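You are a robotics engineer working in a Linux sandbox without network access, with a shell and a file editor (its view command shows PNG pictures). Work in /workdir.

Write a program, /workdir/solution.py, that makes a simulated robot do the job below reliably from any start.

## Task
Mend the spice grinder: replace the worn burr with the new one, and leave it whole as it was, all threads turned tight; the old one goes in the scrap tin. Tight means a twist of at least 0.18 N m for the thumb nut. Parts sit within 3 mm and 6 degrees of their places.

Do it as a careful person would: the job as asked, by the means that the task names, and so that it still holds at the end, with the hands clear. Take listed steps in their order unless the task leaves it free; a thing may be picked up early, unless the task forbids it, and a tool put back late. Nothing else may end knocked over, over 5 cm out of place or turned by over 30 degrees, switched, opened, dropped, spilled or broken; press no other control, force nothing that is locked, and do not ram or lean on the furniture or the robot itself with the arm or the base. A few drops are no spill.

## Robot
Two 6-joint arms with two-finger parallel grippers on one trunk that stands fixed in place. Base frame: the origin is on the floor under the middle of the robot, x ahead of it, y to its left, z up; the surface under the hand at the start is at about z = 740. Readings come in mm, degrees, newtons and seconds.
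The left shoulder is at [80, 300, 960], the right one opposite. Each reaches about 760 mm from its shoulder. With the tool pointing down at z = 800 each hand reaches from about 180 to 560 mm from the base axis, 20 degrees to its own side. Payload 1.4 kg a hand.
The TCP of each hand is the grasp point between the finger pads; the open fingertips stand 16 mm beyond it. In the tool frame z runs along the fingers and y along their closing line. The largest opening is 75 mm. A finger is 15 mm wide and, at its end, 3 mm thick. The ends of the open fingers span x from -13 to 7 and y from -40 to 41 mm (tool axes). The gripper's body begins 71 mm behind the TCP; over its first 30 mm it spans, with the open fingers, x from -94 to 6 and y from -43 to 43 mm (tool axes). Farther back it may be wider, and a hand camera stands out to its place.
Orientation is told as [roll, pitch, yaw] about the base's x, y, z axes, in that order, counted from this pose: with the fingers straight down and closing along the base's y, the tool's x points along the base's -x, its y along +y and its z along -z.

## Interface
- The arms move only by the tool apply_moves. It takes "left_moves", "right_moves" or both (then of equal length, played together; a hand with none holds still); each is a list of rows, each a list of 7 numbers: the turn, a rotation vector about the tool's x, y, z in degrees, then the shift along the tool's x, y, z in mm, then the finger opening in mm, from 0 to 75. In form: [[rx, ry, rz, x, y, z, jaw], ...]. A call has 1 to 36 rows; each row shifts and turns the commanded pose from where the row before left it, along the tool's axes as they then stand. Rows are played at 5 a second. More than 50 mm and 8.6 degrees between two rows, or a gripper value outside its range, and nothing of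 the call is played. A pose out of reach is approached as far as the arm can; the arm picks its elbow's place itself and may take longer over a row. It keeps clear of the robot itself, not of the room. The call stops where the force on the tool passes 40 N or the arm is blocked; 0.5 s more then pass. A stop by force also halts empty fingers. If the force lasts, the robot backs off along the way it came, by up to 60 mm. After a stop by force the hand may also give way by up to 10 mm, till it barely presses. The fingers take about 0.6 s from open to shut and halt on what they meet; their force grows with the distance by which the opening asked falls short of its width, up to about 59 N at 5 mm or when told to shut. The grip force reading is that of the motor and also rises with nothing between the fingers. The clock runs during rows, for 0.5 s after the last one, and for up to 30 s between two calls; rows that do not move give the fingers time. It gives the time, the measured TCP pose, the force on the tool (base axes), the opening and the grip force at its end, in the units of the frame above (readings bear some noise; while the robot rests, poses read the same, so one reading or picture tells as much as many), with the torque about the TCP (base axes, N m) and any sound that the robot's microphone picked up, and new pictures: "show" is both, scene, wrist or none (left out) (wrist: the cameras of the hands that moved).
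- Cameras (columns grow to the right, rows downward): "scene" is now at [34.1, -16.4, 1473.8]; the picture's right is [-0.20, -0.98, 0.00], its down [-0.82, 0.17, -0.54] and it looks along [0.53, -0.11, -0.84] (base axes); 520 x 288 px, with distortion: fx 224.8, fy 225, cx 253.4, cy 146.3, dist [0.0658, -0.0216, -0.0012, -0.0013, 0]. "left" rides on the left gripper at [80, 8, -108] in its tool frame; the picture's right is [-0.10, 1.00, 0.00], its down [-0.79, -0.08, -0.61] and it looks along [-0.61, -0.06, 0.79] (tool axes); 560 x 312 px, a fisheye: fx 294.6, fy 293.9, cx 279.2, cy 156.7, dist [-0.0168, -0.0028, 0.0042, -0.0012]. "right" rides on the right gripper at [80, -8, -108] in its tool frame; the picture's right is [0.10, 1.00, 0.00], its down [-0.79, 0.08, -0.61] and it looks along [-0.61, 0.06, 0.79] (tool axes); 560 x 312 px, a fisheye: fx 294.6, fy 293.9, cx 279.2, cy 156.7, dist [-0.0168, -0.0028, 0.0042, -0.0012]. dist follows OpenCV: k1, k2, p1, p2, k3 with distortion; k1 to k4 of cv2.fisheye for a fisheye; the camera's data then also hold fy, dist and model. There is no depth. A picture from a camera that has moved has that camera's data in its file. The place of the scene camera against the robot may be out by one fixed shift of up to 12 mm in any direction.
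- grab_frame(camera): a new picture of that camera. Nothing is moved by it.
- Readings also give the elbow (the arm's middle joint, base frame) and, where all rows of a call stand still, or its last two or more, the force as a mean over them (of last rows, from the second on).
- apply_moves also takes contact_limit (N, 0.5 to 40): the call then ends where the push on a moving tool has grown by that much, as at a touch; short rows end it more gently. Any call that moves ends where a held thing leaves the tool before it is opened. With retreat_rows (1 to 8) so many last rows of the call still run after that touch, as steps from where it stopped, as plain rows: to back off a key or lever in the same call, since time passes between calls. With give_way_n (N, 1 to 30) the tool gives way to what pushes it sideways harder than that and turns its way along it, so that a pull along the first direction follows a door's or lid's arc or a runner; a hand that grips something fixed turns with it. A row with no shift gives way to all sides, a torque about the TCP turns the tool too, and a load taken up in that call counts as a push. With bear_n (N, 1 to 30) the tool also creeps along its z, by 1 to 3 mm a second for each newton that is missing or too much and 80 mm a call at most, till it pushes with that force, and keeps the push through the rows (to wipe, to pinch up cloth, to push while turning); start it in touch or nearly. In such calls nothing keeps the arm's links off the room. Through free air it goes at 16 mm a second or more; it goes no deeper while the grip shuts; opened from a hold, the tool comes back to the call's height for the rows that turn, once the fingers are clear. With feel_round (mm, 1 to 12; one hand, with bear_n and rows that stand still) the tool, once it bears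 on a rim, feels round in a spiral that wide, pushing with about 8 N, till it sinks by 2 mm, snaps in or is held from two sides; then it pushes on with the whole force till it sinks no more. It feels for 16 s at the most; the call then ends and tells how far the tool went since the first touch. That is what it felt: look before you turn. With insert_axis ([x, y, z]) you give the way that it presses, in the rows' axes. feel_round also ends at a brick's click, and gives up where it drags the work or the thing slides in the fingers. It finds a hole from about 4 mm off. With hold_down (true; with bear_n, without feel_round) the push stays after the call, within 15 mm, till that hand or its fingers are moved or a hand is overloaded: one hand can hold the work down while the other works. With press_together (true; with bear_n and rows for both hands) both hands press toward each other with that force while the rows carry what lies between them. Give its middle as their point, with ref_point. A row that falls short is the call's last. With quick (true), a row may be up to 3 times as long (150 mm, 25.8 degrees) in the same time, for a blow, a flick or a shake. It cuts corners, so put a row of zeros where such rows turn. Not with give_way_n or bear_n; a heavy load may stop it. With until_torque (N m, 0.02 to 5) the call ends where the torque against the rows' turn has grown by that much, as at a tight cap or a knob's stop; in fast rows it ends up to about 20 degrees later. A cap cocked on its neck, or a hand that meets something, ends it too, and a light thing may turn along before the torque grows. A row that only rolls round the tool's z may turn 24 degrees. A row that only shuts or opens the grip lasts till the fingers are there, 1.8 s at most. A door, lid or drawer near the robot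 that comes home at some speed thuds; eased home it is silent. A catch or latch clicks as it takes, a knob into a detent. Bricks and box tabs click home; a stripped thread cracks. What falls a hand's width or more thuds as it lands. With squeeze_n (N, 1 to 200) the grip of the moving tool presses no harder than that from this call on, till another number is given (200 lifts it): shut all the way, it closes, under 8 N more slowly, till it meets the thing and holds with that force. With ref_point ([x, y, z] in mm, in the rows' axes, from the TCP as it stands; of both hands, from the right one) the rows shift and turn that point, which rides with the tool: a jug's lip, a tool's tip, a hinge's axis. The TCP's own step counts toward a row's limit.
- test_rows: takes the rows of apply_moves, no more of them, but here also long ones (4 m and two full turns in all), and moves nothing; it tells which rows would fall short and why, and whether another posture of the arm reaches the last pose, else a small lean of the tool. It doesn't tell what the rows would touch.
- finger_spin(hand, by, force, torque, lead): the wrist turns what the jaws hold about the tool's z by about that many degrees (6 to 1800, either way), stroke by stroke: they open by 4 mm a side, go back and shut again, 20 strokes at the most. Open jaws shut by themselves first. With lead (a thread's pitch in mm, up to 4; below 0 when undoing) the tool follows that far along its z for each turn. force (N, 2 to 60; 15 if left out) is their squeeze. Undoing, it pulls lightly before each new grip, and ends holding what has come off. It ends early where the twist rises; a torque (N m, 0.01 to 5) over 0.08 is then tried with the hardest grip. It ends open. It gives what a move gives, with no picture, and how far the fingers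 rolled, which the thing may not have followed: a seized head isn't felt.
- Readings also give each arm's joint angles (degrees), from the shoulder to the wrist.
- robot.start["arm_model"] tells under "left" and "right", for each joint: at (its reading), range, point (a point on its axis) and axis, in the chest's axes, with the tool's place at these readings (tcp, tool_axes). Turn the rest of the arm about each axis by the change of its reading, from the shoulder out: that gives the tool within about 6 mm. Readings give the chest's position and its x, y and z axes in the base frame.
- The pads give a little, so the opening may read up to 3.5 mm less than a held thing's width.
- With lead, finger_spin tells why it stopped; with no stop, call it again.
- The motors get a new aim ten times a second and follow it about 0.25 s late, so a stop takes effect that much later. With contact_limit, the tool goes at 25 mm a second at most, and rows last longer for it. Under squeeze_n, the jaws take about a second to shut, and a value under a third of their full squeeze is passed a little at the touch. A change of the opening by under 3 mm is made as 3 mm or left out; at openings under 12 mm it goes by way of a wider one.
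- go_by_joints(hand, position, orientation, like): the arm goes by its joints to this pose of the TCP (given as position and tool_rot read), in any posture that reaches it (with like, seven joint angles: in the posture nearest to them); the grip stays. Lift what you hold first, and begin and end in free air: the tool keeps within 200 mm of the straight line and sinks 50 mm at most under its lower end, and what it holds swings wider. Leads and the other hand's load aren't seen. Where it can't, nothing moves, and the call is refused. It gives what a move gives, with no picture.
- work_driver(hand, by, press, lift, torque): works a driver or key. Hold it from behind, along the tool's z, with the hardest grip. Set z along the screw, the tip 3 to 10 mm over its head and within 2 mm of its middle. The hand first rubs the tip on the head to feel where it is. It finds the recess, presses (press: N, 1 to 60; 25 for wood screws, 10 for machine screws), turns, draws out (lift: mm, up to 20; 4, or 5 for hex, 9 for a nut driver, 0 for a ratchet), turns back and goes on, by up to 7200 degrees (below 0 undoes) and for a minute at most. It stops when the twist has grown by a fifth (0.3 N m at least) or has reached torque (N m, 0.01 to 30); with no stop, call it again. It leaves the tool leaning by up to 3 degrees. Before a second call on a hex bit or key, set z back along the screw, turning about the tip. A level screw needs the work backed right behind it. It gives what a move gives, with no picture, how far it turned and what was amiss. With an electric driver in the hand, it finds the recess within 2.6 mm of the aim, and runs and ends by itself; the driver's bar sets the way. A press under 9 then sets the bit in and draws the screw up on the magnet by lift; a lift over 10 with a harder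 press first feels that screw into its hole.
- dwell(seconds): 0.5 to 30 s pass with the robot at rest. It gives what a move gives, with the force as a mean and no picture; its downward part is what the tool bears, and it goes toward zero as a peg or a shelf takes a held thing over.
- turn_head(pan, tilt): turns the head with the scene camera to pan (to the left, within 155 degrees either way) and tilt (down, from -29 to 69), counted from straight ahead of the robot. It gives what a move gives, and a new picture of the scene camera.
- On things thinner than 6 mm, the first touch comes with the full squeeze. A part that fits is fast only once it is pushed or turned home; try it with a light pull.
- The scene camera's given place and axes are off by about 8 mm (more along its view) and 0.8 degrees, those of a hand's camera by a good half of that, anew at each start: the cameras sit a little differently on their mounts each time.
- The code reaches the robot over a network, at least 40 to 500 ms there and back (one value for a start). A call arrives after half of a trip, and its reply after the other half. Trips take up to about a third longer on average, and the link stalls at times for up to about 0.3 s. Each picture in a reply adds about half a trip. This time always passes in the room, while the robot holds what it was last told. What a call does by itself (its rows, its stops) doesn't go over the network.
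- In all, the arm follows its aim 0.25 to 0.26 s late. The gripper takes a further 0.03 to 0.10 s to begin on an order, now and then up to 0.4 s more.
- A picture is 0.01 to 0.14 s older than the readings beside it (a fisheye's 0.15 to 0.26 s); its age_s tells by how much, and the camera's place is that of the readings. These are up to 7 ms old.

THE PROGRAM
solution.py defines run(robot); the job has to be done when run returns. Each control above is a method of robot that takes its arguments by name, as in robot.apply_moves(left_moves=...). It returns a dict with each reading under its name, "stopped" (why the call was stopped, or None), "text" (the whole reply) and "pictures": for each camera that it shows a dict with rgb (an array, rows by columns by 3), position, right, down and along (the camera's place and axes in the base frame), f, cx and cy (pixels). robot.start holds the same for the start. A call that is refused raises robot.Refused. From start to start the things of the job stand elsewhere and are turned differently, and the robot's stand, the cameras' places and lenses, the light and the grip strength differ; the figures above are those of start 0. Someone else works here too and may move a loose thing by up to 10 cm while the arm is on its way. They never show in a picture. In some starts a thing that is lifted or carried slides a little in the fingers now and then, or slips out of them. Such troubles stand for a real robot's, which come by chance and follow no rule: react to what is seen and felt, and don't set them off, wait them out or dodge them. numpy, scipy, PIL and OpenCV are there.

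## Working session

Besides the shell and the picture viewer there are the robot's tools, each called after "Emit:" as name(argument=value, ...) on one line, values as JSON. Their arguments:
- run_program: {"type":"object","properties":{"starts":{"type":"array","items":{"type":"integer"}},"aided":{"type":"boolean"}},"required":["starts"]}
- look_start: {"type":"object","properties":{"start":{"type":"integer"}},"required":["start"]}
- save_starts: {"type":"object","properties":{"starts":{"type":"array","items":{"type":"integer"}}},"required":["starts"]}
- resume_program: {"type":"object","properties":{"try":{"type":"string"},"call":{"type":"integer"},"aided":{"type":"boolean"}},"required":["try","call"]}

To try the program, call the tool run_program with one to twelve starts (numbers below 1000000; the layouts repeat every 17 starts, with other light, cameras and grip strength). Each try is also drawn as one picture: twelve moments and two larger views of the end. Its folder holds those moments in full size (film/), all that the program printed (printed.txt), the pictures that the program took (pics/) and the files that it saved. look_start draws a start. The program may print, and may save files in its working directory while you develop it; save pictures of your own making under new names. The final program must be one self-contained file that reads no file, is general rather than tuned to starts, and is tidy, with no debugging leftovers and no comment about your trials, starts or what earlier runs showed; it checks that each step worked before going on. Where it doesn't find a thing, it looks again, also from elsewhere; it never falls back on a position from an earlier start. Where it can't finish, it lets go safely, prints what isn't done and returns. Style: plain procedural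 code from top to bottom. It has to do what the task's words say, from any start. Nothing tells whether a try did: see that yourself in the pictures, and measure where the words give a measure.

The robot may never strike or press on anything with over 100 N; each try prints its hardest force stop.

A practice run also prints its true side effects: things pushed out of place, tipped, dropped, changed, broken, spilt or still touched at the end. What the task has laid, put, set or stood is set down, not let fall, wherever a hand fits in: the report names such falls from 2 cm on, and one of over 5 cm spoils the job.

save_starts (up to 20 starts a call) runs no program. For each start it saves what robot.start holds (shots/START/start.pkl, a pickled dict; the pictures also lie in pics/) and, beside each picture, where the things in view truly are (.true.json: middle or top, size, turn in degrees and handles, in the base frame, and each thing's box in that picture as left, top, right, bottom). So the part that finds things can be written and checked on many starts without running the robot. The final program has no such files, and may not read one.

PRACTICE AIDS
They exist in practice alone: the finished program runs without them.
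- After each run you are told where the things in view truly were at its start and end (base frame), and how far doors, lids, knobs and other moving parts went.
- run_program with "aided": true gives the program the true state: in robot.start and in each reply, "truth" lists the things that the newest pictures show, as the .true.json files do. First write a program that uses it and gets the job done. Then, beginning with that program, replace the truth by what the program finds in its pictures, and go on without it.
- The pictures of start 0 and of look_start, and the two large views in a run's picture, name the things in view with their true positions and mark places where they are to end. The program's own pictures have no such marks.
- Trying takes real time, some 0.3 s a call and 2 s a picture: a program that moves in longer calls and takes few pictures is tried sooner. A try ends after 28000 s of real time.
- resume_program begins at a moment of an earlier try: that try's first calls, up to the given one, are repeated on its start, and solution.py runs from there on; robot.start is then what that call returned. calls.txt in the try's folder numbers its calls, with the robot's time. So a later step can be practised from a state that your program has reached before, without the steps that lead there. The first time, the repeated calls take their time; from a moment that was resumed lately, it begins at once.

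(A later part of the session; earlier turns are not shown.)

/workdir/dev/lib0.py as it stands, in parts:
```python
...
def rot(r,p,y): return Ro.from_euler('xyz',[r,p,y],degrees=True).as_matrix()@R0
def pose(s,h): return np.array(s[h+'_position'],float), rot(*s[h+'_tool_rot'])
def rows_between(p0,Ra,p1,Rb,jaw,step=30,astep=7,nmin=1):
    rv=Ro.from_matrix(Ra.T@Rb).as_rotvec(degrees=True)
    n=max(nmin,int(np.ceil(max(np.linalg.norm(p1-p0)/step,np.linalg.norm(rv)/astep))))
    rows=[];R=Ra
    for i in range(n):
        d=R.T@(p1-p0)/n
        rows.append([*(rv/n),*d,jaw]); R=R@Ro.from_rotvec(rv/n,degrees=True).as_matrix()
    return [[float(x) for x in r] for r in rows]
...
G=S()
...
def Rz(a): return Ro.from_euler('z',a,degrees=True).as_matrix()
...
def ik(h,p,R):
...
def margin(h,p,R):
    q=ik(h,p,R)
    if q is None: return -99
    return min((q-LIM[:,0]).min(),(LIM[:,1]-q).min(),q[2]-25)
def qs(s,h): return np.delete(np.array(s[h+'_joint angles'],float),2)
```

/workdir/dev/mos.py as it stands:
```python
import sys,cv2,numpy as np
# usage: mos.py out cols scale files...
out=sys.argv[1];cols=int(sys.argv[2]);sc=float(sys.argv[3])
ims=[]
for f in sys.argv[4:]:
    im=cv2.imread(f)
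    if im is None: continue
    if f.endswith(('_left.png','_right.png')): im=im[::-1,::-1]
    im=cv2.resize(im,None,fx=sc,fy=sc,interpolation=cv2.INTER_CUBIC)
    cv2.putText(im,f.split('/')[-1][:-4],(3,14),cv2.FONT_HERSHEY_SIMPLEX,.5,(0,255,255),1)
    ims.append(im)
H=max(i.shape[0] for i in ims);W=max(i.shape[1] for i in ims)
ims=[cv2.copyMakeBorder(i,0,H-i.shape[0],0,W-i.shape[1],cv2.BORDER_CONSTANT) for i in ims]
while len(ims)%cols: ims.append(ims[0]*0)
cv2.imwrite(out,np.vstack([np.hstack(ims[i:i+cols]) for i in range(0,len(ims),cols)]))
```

```bash
cd /workdir
cat > dev/lib1.py <<'EOF'
LOG=open('log.txt','w')
def log(*a): print(*a,file=LOG,flush=True)
def init(robot):
    np.set_printoptions(precision=1,suppress=True,linewidth=200)
    G.robot=robot; G.s=robot.start; G.n=0; G.cmd={h:pose(G.s,h) for h in ('left','right')}; G.jaw={'left':75,'right':75}
def mv(h,p,R,jaw=None,step=30,astep=7,still=0,**kw):
    p=np.array(p,float)
    if jaw is not None: G.jaw[h]=jaw
    if margin(h,p,R)<0: log('UNREACHABLE',p); return None
    rows=rows_between(*G.cmd[h],p,R,G.jaw[h],step,astep)+[[0,0,0,0,0,0,G.jaw[h]]]*still
    while rows:
        s=G.s=G.robot.apply_moves(**{h+'_moves':rows[:36]},**kw); rows=rows[36:]
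        if s['stopped']: break
    G.cmd[h]=(p,R)
    log(f"{s['t']:6.1f}",h,p,'dp',pose(s,h)[0]-p,'dq',qs(s,h)-ik(h,p,R),'F',s[h+'_contact_force'],s[h+'_ft_torque'],'w',s[h+'_grip_width'],s['stopped'])
    return s
def shot(cam,tag=''):
    r=G.robot.grab_frame(camera=cam); G.n+=1
    pic=r['pictures'][cam]
    d=dict(pic=pic,truth=r.get('truth'),cam=cam,tag=tag,state={k:v for k,v in G.s.items() if k not in('pictures','truth','arm_model')})
    pickle.dump(d,open(f'shot{G.n:03d}.pkl','wb')); cv2.imwrite(f'shot{G.n:03d}_{cam}.png',pic['rgb'][:,:,::-1])
    log('shot',G.n,cam,tag)
    return pic
def truth(name,s=None):
    for x in (s or G.s).get('truth',[]):
        if x['name']==name and 'centre' in x: return x
EOF
cat > dev/e3.py <<'EOF'
def run(robot):
    init(robot); h='right'
    g=np.array(truth('thumb nut')['centre'],float); g[2]=0
    mv(h,[260,-320,900],rot(0,0,0)); mv(h,[260,-320,1000],rot(0,-20,0))
    def view(pit,yaw,back,z,side=0):
        p=g+Rz(yaw)@[-back,side,z]
        if mv(h,p,rot(0,-pit,yaw),still=5): shot(h,f'{pit} {yaw} {back} {z}')
    view(20,7,60,980); view(20,7,10,960); view(0,7,-20,960); view(-15,7,-50,975); view(10,60,0,960);view(10,60,-30,960); view(10,-45,0,960); view(10,-45,-30,960)
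    view(30,7,0,950); view(45,7,20,950); view(45,7,30,920); view(45,7,80,880); view(45,7,100,830); view(30,7,110,830); view(30,30,110,830); view(45,55,100,860); view(45,55,100,950);view(45,-26,100,950)
    view(45,-26,100,860); view(45,-26,100,820)
    mv(h,[300,-320,1000],rot(0,-20,0))
    g=np.array([411,-535,0.])
    view(20,-30,20,850); view(20,-30,0,810); view(45,-30,30,810);view(0,-30,-20,810)
EOF
cat dev/lib0.py dev/lib1.py dev/e3.py > solution.py
```

```text
(no output)
```

Emit:
run_program(starts=[0], aided=true)

```text
start 0: the program ran to its end; ended at 68 s after 49 calls; force stops 0; side effects: none; picture: runs/004_start0/film.png
truly, at the start (base frame, mm): spice grinder base middle [418.0, -255.0, 828.0], turned -116.0 degrees; new burr middle [411.0, -535.0, 762.0], turned -35.0 degrees; grinding ring middle [424.0, -258.0, 827.0], turned -116.0 degrees; brass hopper middle [424.0, -258.0, 855.0], turned -116.0 degrees; grinder crank middle [408.0, -289.0, 910.0], turned -116.0 degrees; thumb nut middle [424.0, -258.0, 914.0], turned -116.0 degrees; worn burr middle [424.0, -258.0, 824.0], turned -116.0 degrees; scrap tin top [545.0, 88.0, 744.0], turned -108.0 degrees; spares board middle [454.0, -485.0, 745.0], turned -86.0 degrees; scrap tin middle [545.0, 88.0, 754.0], turned -108.0 degrees; spice grinder leaflet middle [708.0, -267.0, 873.0], turned -91.0 degrees
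truly, at the end (base frame, mm): spice grinder base middle [418.0, -255.0, 828.0], turned -116.0 degrees; new burr middle [411.0, -535.0, 762.0], turned -35.0 degrees; grinding ring middle [424.0, -258.0, 827.0], turned -116.0 degrees; brass hopper middle [424.0, -258.0, 855.0], turned -116.0 degrees; grinder crank middle [408.0, -289.0, 910.0], turned -116.0 degrees; thumb nut middle [424.0, -258.0, 914.0], turned -116.0 degrees; worn burr middle [424.0, -258.0, 824.0], turned -116.0 degrees; scrap tin top [545.0, 88.0, 744.0], turned -108.0 degrees; spares board middle [454.0, -485.0, 745.0], turned -86.0 degrees; scrap tin middle [545.0, 88.0, 754.0], turned -108.0 degrees; spice grinder leaflet middle [708.0, -267.0, 873.0], turned -91.0 degrees
```

```bash
cd /workdir/runs/004*; grep -c . log.txt; grep -v None log.txt | grep -v shot; python3 /workdir/dev/mos.py /tmp/m1.png 3 1.15 shot00[1-9]_*png shot01[0-2]_*png;  python3 /workdir/dev/mos.py /tmp/m2.png 3 1.15 shot01[3-9]_*png shot02*_*png
```

```text
50
UNREACHABLE [ 473.6 -251.9  975. ]
```

View /tmp/m1.png

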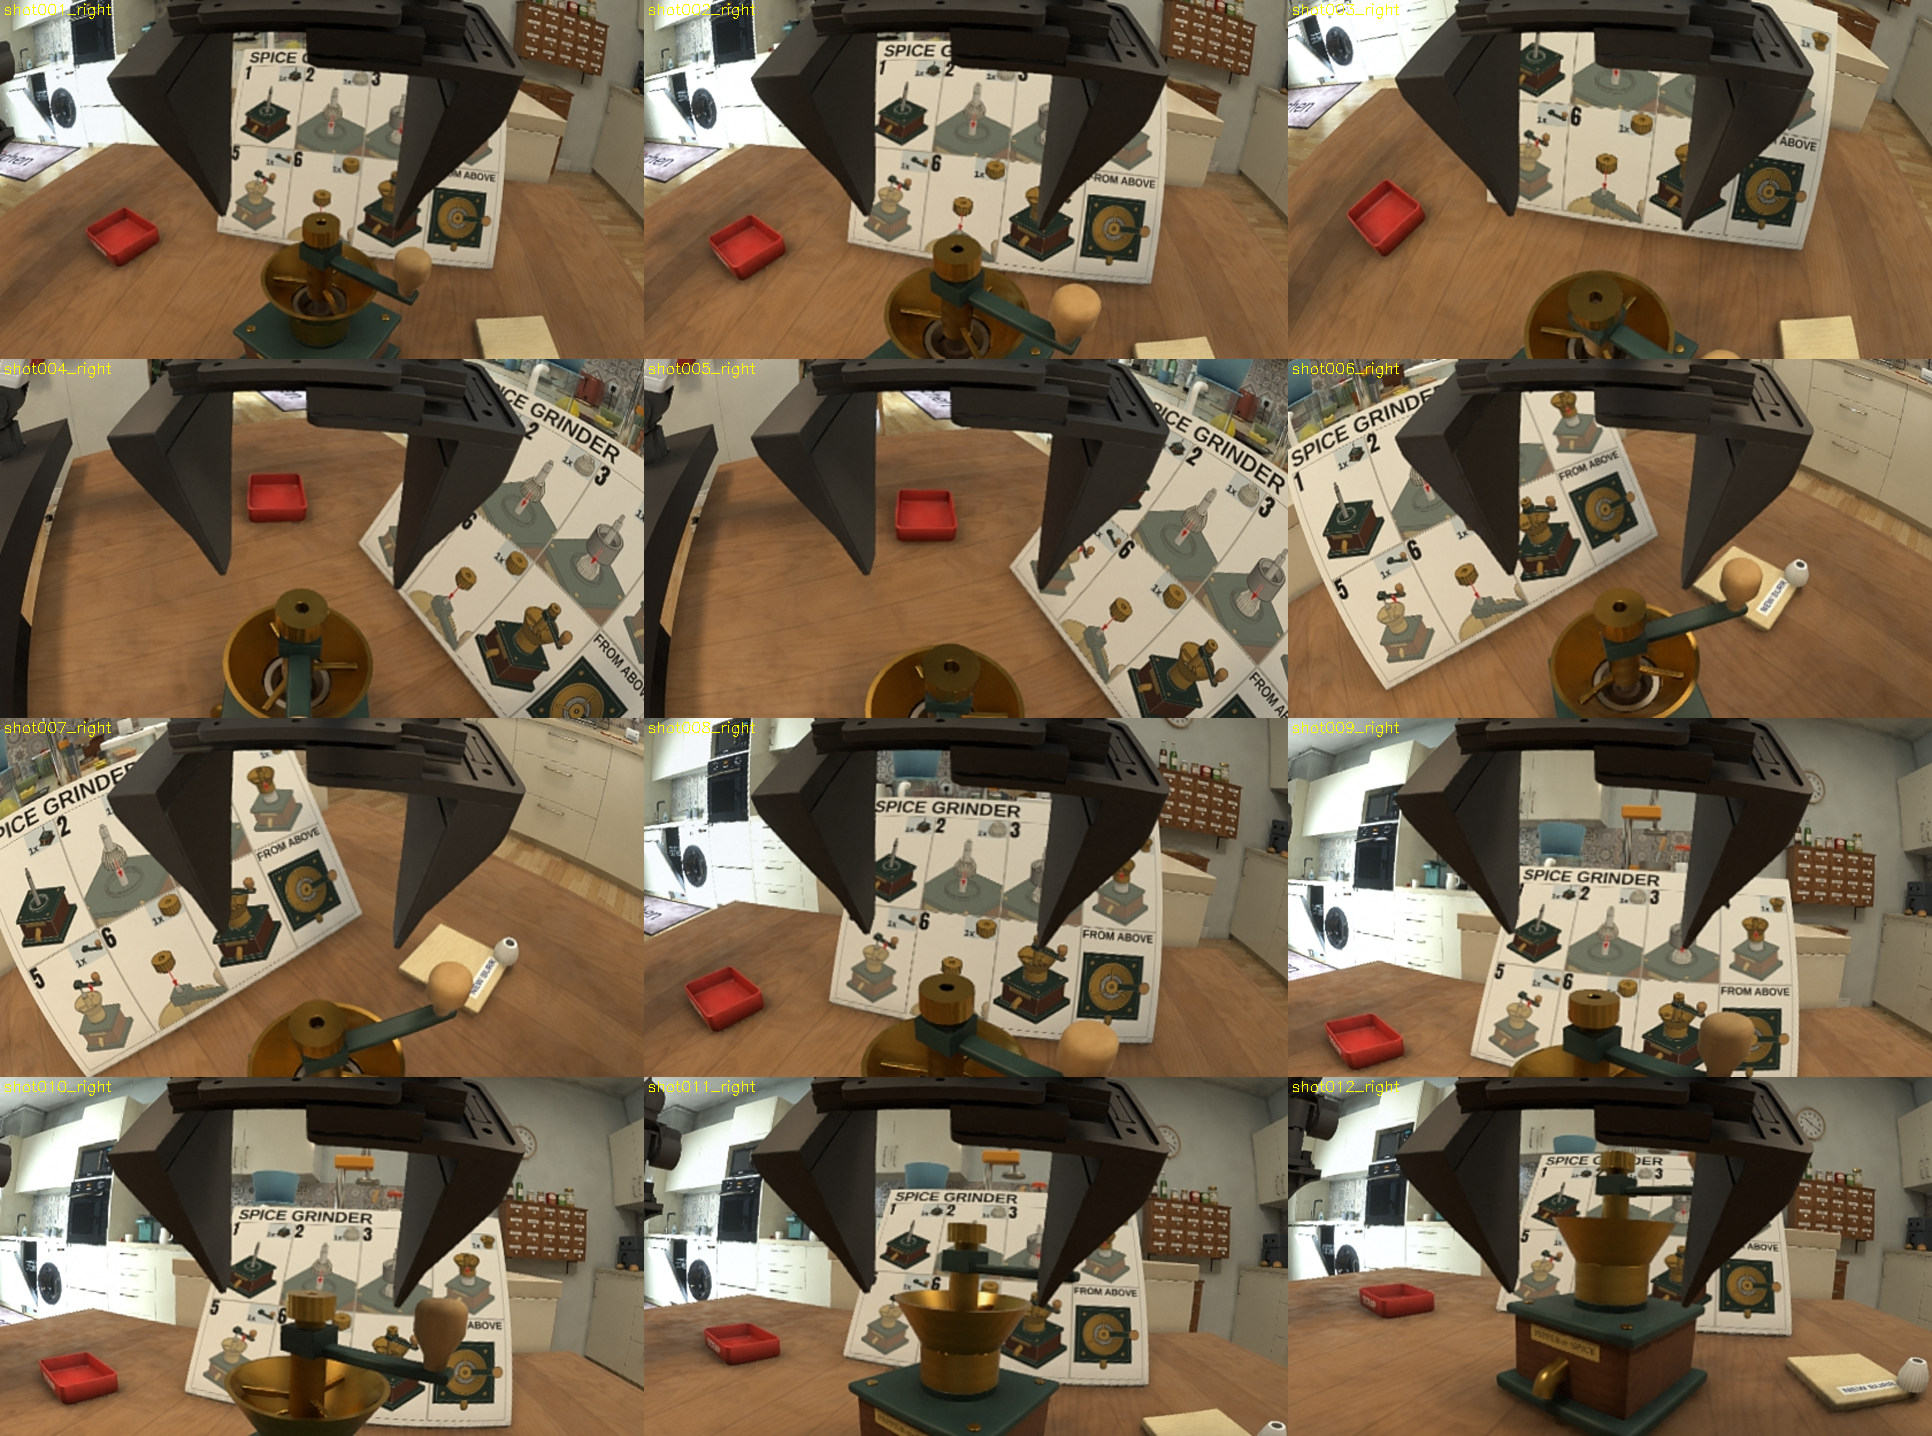

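View /tmp/m2.png

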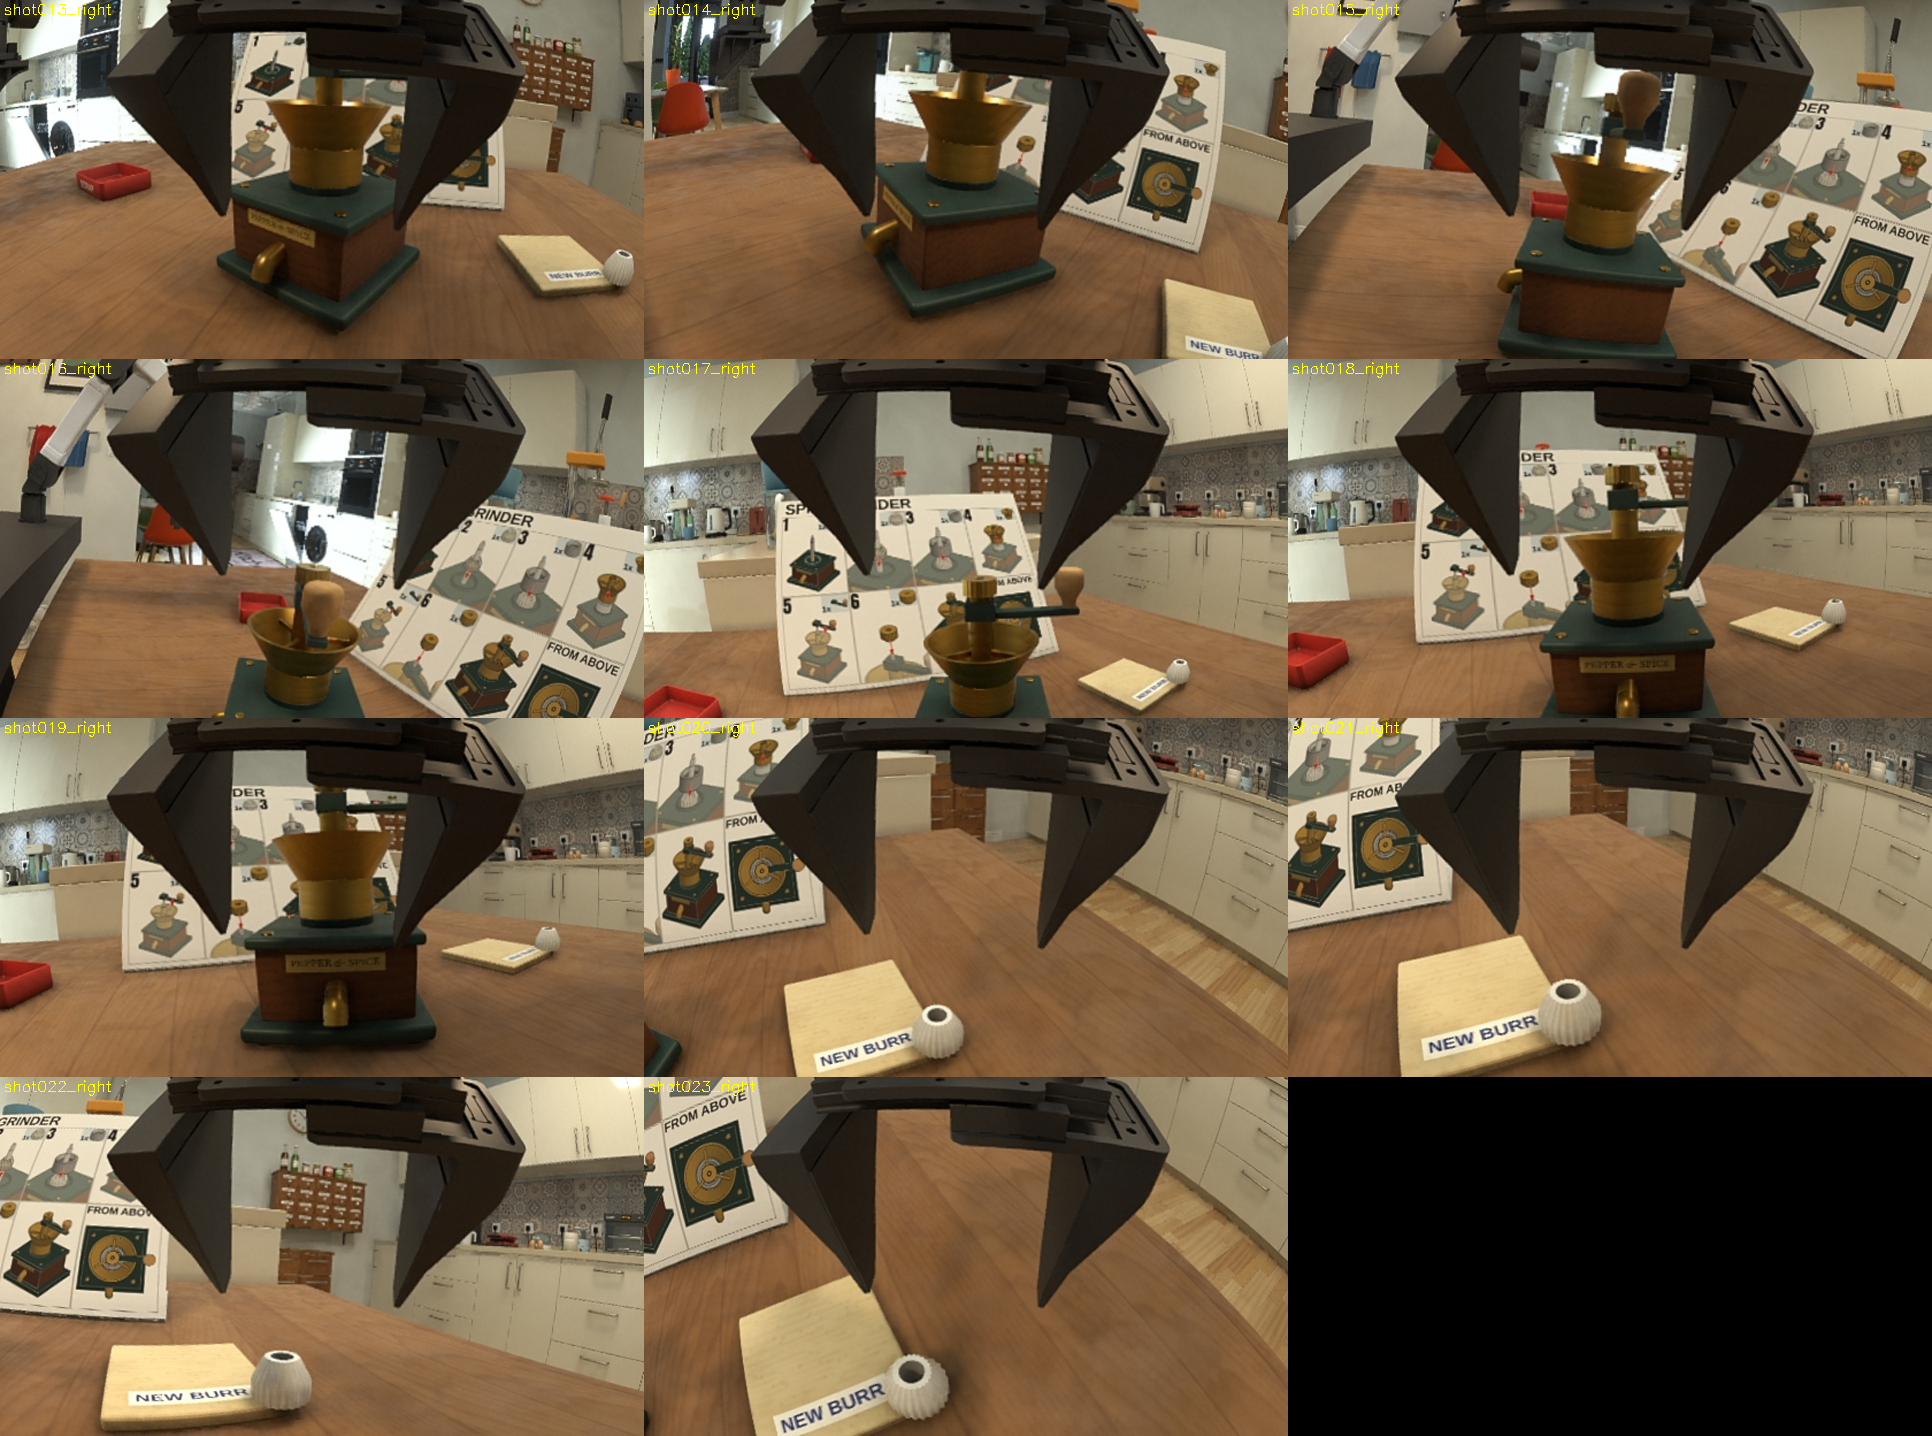

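```bash
cd /workdir; cat > dev/crop.py <<'EOF'
import sys,cv2,numpy as np
# crop.py out cols scale gamma  file:x0,y0,x1,y1 ...  (coordinates in the upright picture)
out=sys.argv[1];cols=int(sys.argv[2]);sc=float(sys.argv[3]);ga=float(sys.argv[4])
ims=[]
for a in sys.argv[5:]:
    f,b=a.split(':');x0,y0,x1,y1=map(int,b.split(','))
    im=cv2.imread(f)
    if f.endswith(('_left.png','_right.png')): im=im[::-1,::-1]
    im=(255*(im[y0:y1,x0:x1]/255.)**ga).astype(np.uint8)
    im=cv2.resize(im,None,fx=sc,fy=sc,interpolation=cv2.INTER_CUBIC)
    for x in range((x0+19)//20*20,x1,20):
        X=int((x-x0+.5)*sc);cv2.line(im,(X,0),(X,6),(0,255,255));cv2.putText(im,str(x),(X-12,18),0,.4,(0,255,255))
    for y in range((y0+19)//20*20,y1,20):
        Y=int((y-y0+.5)*sc);cv2.line(im,(0,Y),(6,Y),(0,255,255));cv2.putText(im,str(y),(8,Y+4),0,.4,(0,255,255))
    ims.append(im)
H=max(i.shape[0] for i in ims);W=max(i.shape[1] for i in ims)
ims=[cv2.copyMakeBorder(i,0,H-i.shape[0],0,W-i.shape[1],cv2.BORDER_CONSTANT) for i in ims]
while len(ims)%cols: ims.append(ims[0]*0)
cv2.imwrite(out,np.vstack([np.hstack(ims[i:i+cols]) for i in range(0,len(ims),cols)]))
EOF
cd runs/004*; python3 /workdir/dev/crop.py /tmp/m1.png 2 4 0.7 shot019_right.png:195,50,395,300 shot011_right.png:170,110,380,312 shot010_right.png:185,170,420,312 shot004_right.png:180,190,340,312
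```

```text
(no output)
```

View /tmp/m1.png

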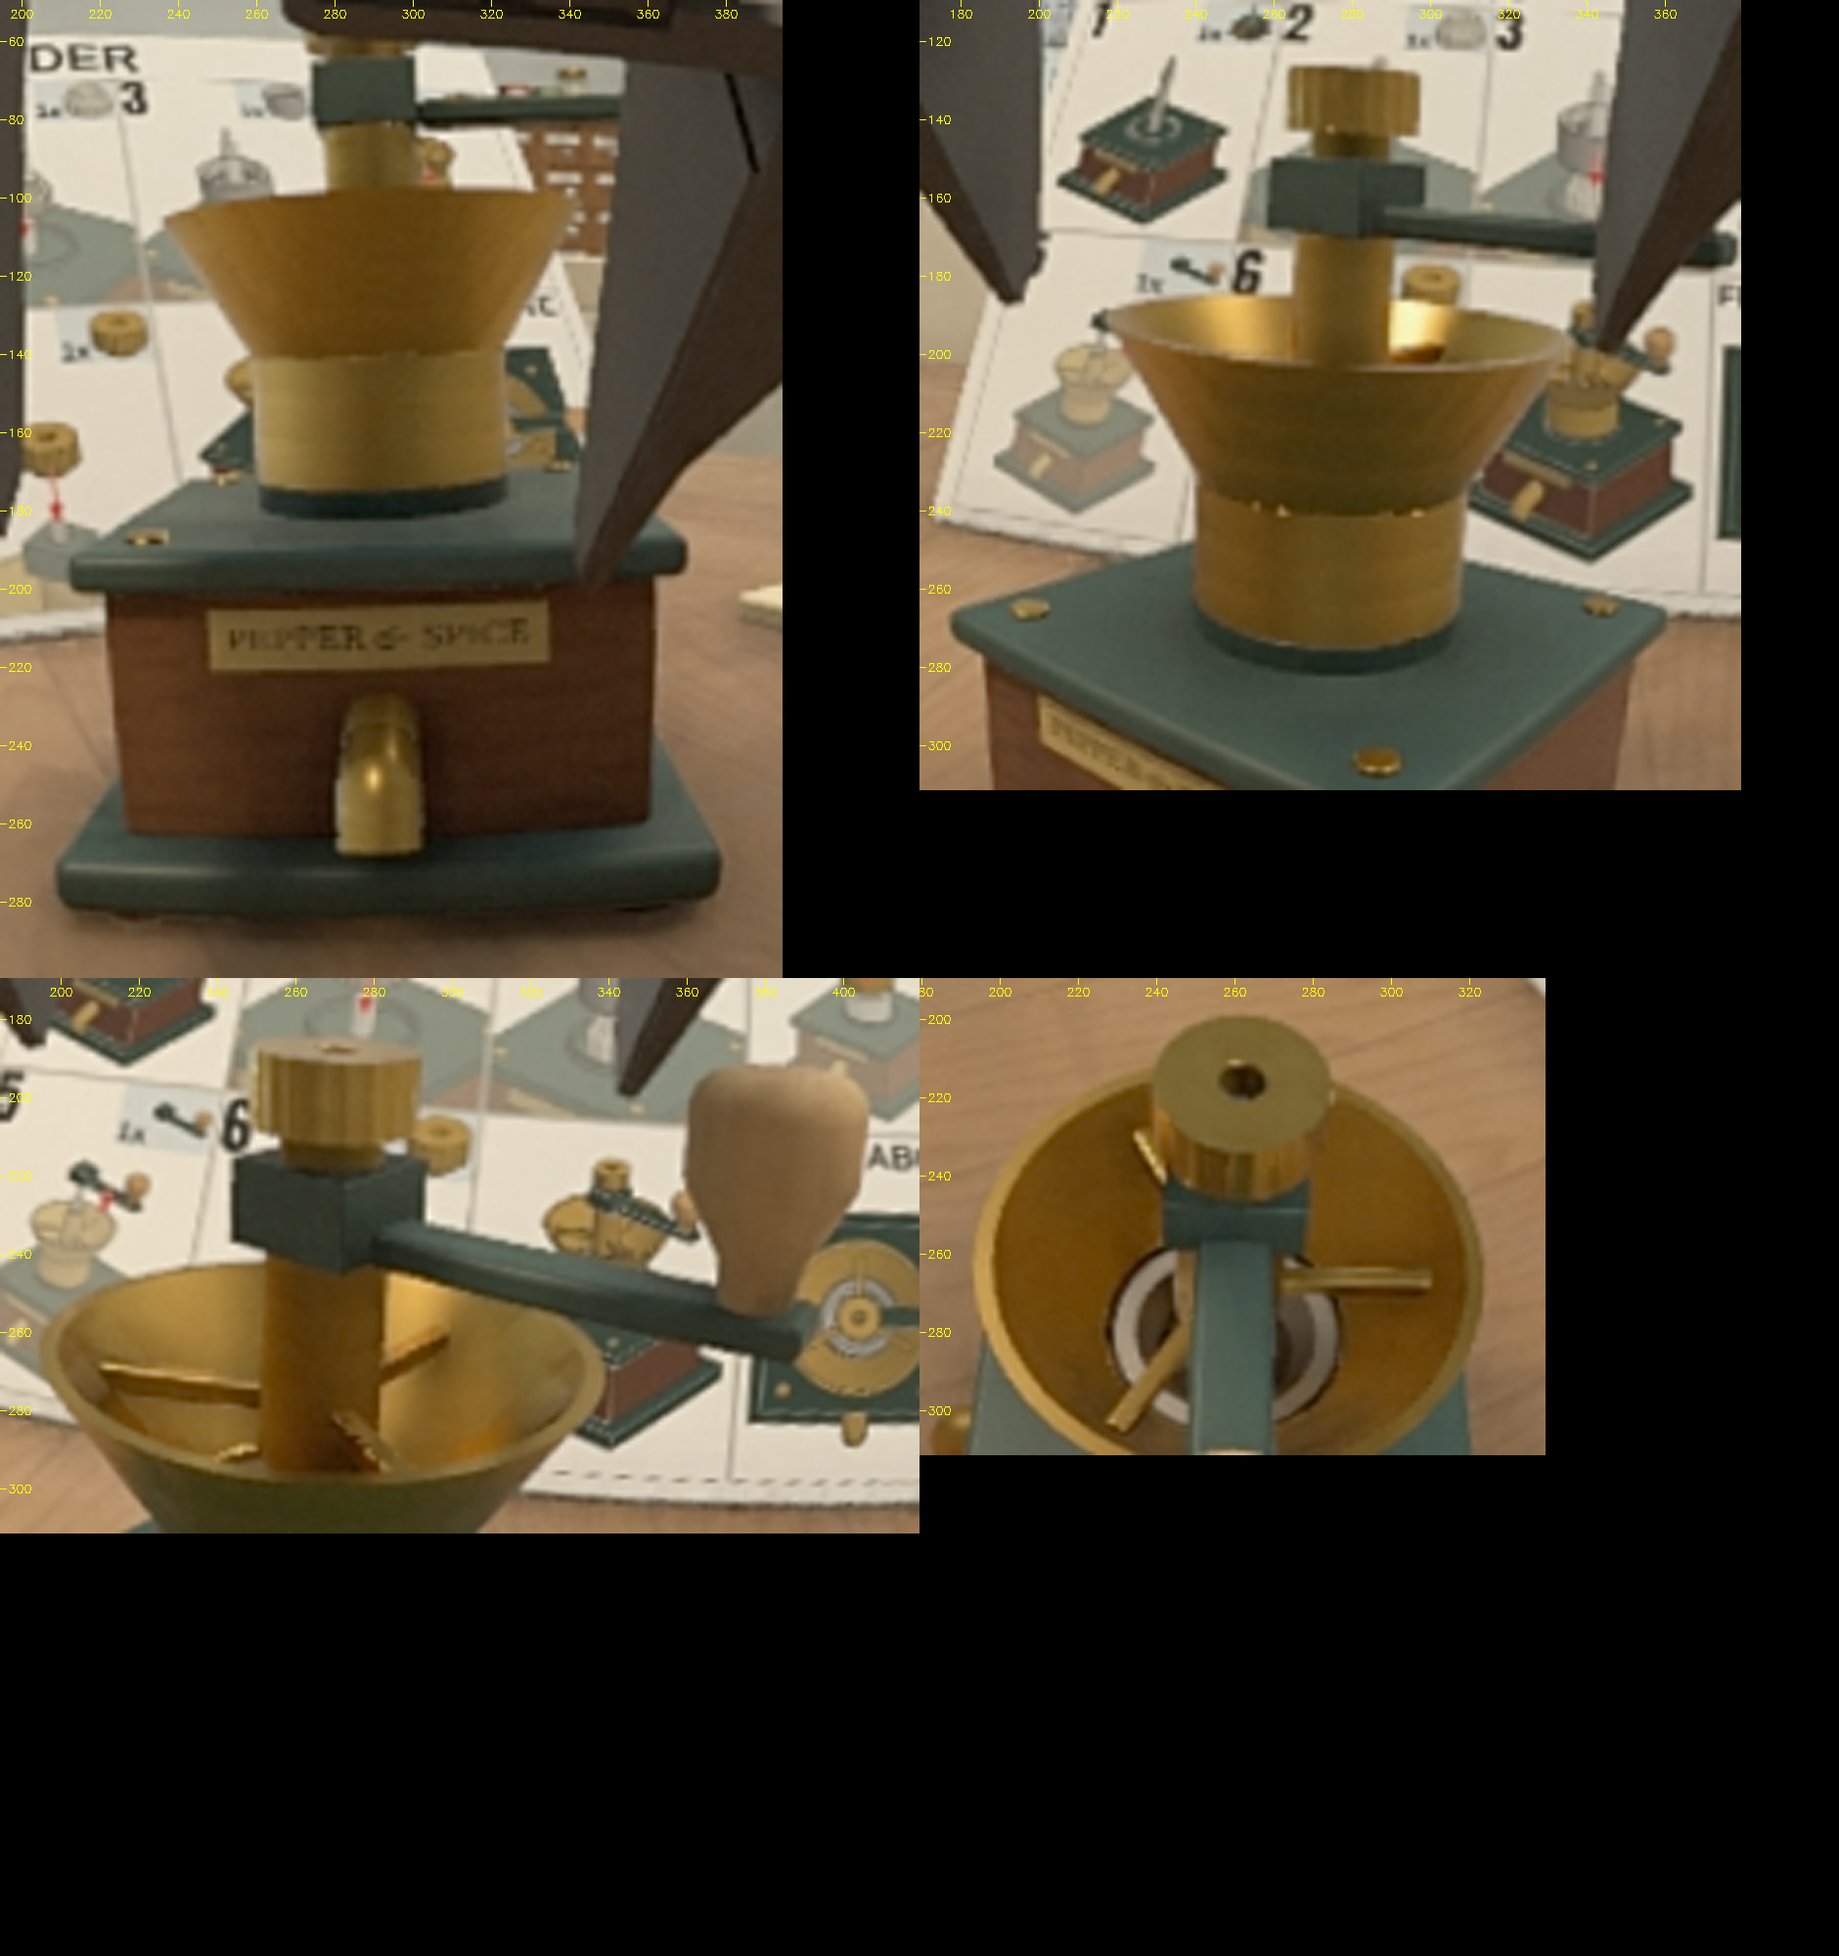

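```bash
cd /workdir; cat > dev/e4.py <<'EOF'
def run(robot):
    init(robot)
    for h,sg in (('right',-1),('left',1)):
        p,R=G.cmd[h]
        mv(h,p+[-30,0,0] if p[0]>250 else p,R)
        mv(h,[300,sg*420,900],rot(0,10,sg*25))
        for w in (75,55,35,15,0):
            mv(h,*G.cmd[h],jaw=w,still=6); shot(h,str(w))
EOF
cat dev/lib0.py dev/lib1.py dev/e4.py > solution.py
```

```text
(no output)
```

Emit:
run_program(starts=[0,7,9,15], aided=true)

```text
start 0: the program ran to its end; ended at 29 s after 24 calls; force stops 0; side effects: none; picture: runs/005_start0/film.png
truly, at the start (base frame, mm): spice grinder base middle [418.0, -255.0, 828.0], turned -116.0 degrees; new burr middle [411.0, -535.0, 762.0], turned -35.0 degrees; grinding ring middle [424.0, -258.0, 827.0], turned -116.0 degrees; brass hopper middle [424.0, -258.0, 855.0], turned -116.0 degrees; grinder crank middle [408.0, -289.0, 910.0], turned -116.0 degrees; thumb nut middle [424.0, -258.0, 914.0], turned -116.0 degrees; worn burr middle [424.0, -258.0, 824.0], turned -116.0 degrees; scrap tin top [545.0, 88.0, 744.0], turned -108.0 degrees; spares board middle [454.0, -485.0, 745.0], turned -86.0 degrees; scrap tin middle [545.0, 88.0, 754.0], turned -108.0 degrees; spice grinder leaflet middle [708.0, -267.0, 873.0], turned -91.0 degrees
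truly, at the end (base frame, mm): spice grinder base middle [418.0, -255.0, 828.0], turned -116.0 degrees; new burr middle [411.0, -535.0, 762.0], turned -35.0 degrees; grinding ring middle [424.0, -258.0, 827.0], turned -116.0 degrees; brass hopper middle [424.0, -258.0, 855.0], turned -116.0 degrees; grinder crank middle [408.0, -289.0, 910.0], turned -116.0 degrees; thumb nut middle [424.0, -258.0, 914.0], turned -116.0 degrees; worn burr middle [424.0, -258.0, 824.0], turned -116.0 degrees; scrap tin top [545.0, 88.0, 744.0], turned -108.0 degrees; spares board middle [454.0, -485.0, 745.0], turned -86.0 degrees; scrap tin middle [545.0, 88.0, 754.0], turned -108.0 degrees; spice grinder leaflet middle [708.0, -267.0, 873.0], turned -91.0 degrees

start 7: the program ran to its end; ended at 29 s after 24 calls; force stops 0; side effects: none; picture: runs/005_start7/film.png
truly, at the start (base frame, mm): spice grinder base middle [513.0, -196.0, 828.0], turned -84.0 degrees; new burr middle [515.0, -443.0, 758.0], turned -38.0 degrees; grinding ring middle [519.0, -196.0, 827.0], turned -84.0 degrees; brass hopper middle [519.0, -196.0, 855.0], turned -84.0 degrees; grinder crank middle [522.0, -230.0, 910.0], turned -84.0 degrees; thumb nut middle [519.0, -196.0, 914.0], turned -84.0 degrees; scrap tin top [512.0, 74.0, 744.0], turned -96.0 degrees; spares board middle [450.0, -460.0, 745.0], turned -90.0 degrees; scrap tin middle [512.0, 74.0, 754.0], turned -96.0 degrees; spice grinder leaflet middle [748.0, -83.0, 873.0], turned -95.0 degrees
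truly, at the end (base frame, mm): spice grinder base middle [513.0, -196.0, 828.0], turned -84.0 degrees; new burr middle [515.0, -443.0, 758.0], turned -38.0 degrees; grinding ring middle [519.0, -196.0, 827.0], turned -84.0 degrees; brass hopper middle [519.0, -196.0, 855.0], turned -84.0 degrees; grinder crank middle [522.0, -230.0, 910.0], turned -84.0 degrees; thumb nut middle [519.0, -196.0, 914.0], turned -84.0 degrees; scrap tin top [512.0, 74.0, 744.0], turned -96.0 degrees; spares board middle [450.0, -460.0, 745.0], turned -90.0 degrees; scrap tin middle [512.0, 74.0, 754.0], turned -96.0 degrees

start 9: the program ran to its end; ended at 27 s after 24 calls; force stops 0; side effects: none; picture: runs/005_start9/film.png
truly, at the start (base frame, mm): spice grinder base middle [478.0, -159.0, 828.0], turned -73.0 degrees; new burr middle [424.0, -426.0, 762.0], turned 46.0 degrees; grinding ring middle [484.0, -157.0, 827.0], turned -73.0 degrees; brass hopper middle [484.0, -157.0, 855.0], turned -73.0 degrees; grinder crank middle [494.0, -190.0, 910.0], turned -73.0 degrees; thumb nut middle [484.0, -157.0, 914.0], turned -73.0 degrees; scrap tin top [531.0, 204.0, 744.0], turned -83.0 degrees; spares board middle [471.0, -379.0, 745.0], turned -82.0 degrees; scrap tin middle [531.0, 204.0, 754.0], turned -83.0 degrees
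truly, at the end (base frame, mm): spice grinder base middle [478.0, -159.0, 828.0], turned -73.0 degrees; new burr middle [424.0, -426.0, 762.0], turned 46.0 degrees; grinding ring middle [484.0, -157.0, 827.0], turned -73.0 degrees; brass hopper middle [484.0, -157.0, 855.0], turned -73.0 degrees; grinder crank middle [494.0, -190.0, 910.0], turned -73.0 degrees; thumb nut middle [484.0, -157.0, 914.0], turned -73.0 degrees; scrap tin top [531.0, 204.0, 744.0], turned -83.0 degrees; spares board middle [471.0, -379.0, 745.0], turned -82.0 degrees; scrap tin middle [531.0, 204.0, 754.0], turned -83.0 degrees

start 15: the program ran to its end; ended at 31 s after 24 calls; force stops 0; side effects: none; picture: runs/005_start15/film.png
truly, at the start (base frame, mm): spice grinder base middle [522.0, -272.0, 828.0], turned -91.0 degrees; new burr middle [506.0, -516.0, 762.0], turned 64.0 degrees; grinding ring middle [528.0, -272.0, 827.0], turned -91.0 degrees; brass hopper middle [528.0, -272.0, 855.0], turned -91.0 degrees; grinder crank middle [527.0, -307.0, 910.0], turned -91.0 degrees; thumb nut middle [528.0, -272.0, 914.0], turned -91.0 degrees; scrap tin top [588.0, 76.0, 744.0], turned -106.0 degrees; scrap tin middle [588.0, 76.0, 754.0], turned -106.0 degrees; spares board middle [533.0, -476.0, 745.0], turned -90.0 degrees
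truly, at the end (base frame, mm): spice grinder base middle [522.0, -272.0, 828.0], turned -91.0 degrees; new burr middle [506.0, -516.0, 762.0], turned 64.0 degrees; grinding ring middle [528.0, -272.0, 827.0], turned -91.0 degrees; brass hopper middle [528.0, -272.0, 855.0], turned -91.0 degrees; grinder crank middle [527.0, -307.0, 910.0], turned -91.0 degrees; thumb nut middle [528.0, -272.0, 914.0], turned -91.0 degrees; scrap tin top [588.0, 76.0, 744.0], turned -106.0 degrees; spares board middle [533.0, -476.0, 745.0], turned -90.0 degrees
```

```bash
cd /workdir/runs; ls; grep -h ' w ' 005*/log.txt | sed 's/.* w /w /' | tr '\n' ' '; cd 005*;  python3 /workdir/dev/crop.py /tmp/m1.png 2 2.3 0.55 shot001_right.png:80,0,480,220 shot003_right.png:80,0,480,220 shot005_right.png:80,0,480,220 shot006_left.png:80,0,480,220
```

```text
002_start13
003_start13
004_start0
005_start0
005_start15
005_start7
005_start9
w 75.0 None w 75.0 None w 75.0 None w 54.9 None w 35.0 None w 15.1 None w 0.0 None w 75.0 None w 75.0 None w 75.0 None w 54.9 None w 35.0 None w 15.1 None w 0.0 None w 75.0 None w 75.0 None w 75.0 None w 55.0 None w 35.0 None w 15.0 None w 0.0 None w 75.0 None w 75.0 None w 75.0 None w 55.0 None w 35.0 None w 15.0 None w 0.0 None w 75.0 None w 75.0 None w 75.0 None w 55.0 None w 35.0 None w 15.0 None w 0.0 None w 75.0 None w 75.0 None w 75.0 None w 55.0 None w 35.0 None w 15.0 None w 0.0 None w 75.0 None w 75.0 None w 75.0 None w 54.9 None w 35.0 None w 15.1 None w 0.0 None w 75.0 None w 75.0 None w 75.0 None w 54.9 None w 35.0 None w 15.1 None w 0.0 None bash: cd: too many arguments
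[ WARN:0@0.006] global loadsave.cpp:275 findDecoder imread_('shot001_right.png'): can't open/read file: check file path/integrity
Traceback (most recent call last):
  File "/workdir/dev/crop.py", line 8, in <module>
    if f.endswith(('_left.png','_right.png')): im=im[::-1,::-1]
                                                  ~~^^^^^^^^^^^
TypeError: 'NoneType' object is not subscriptable
```

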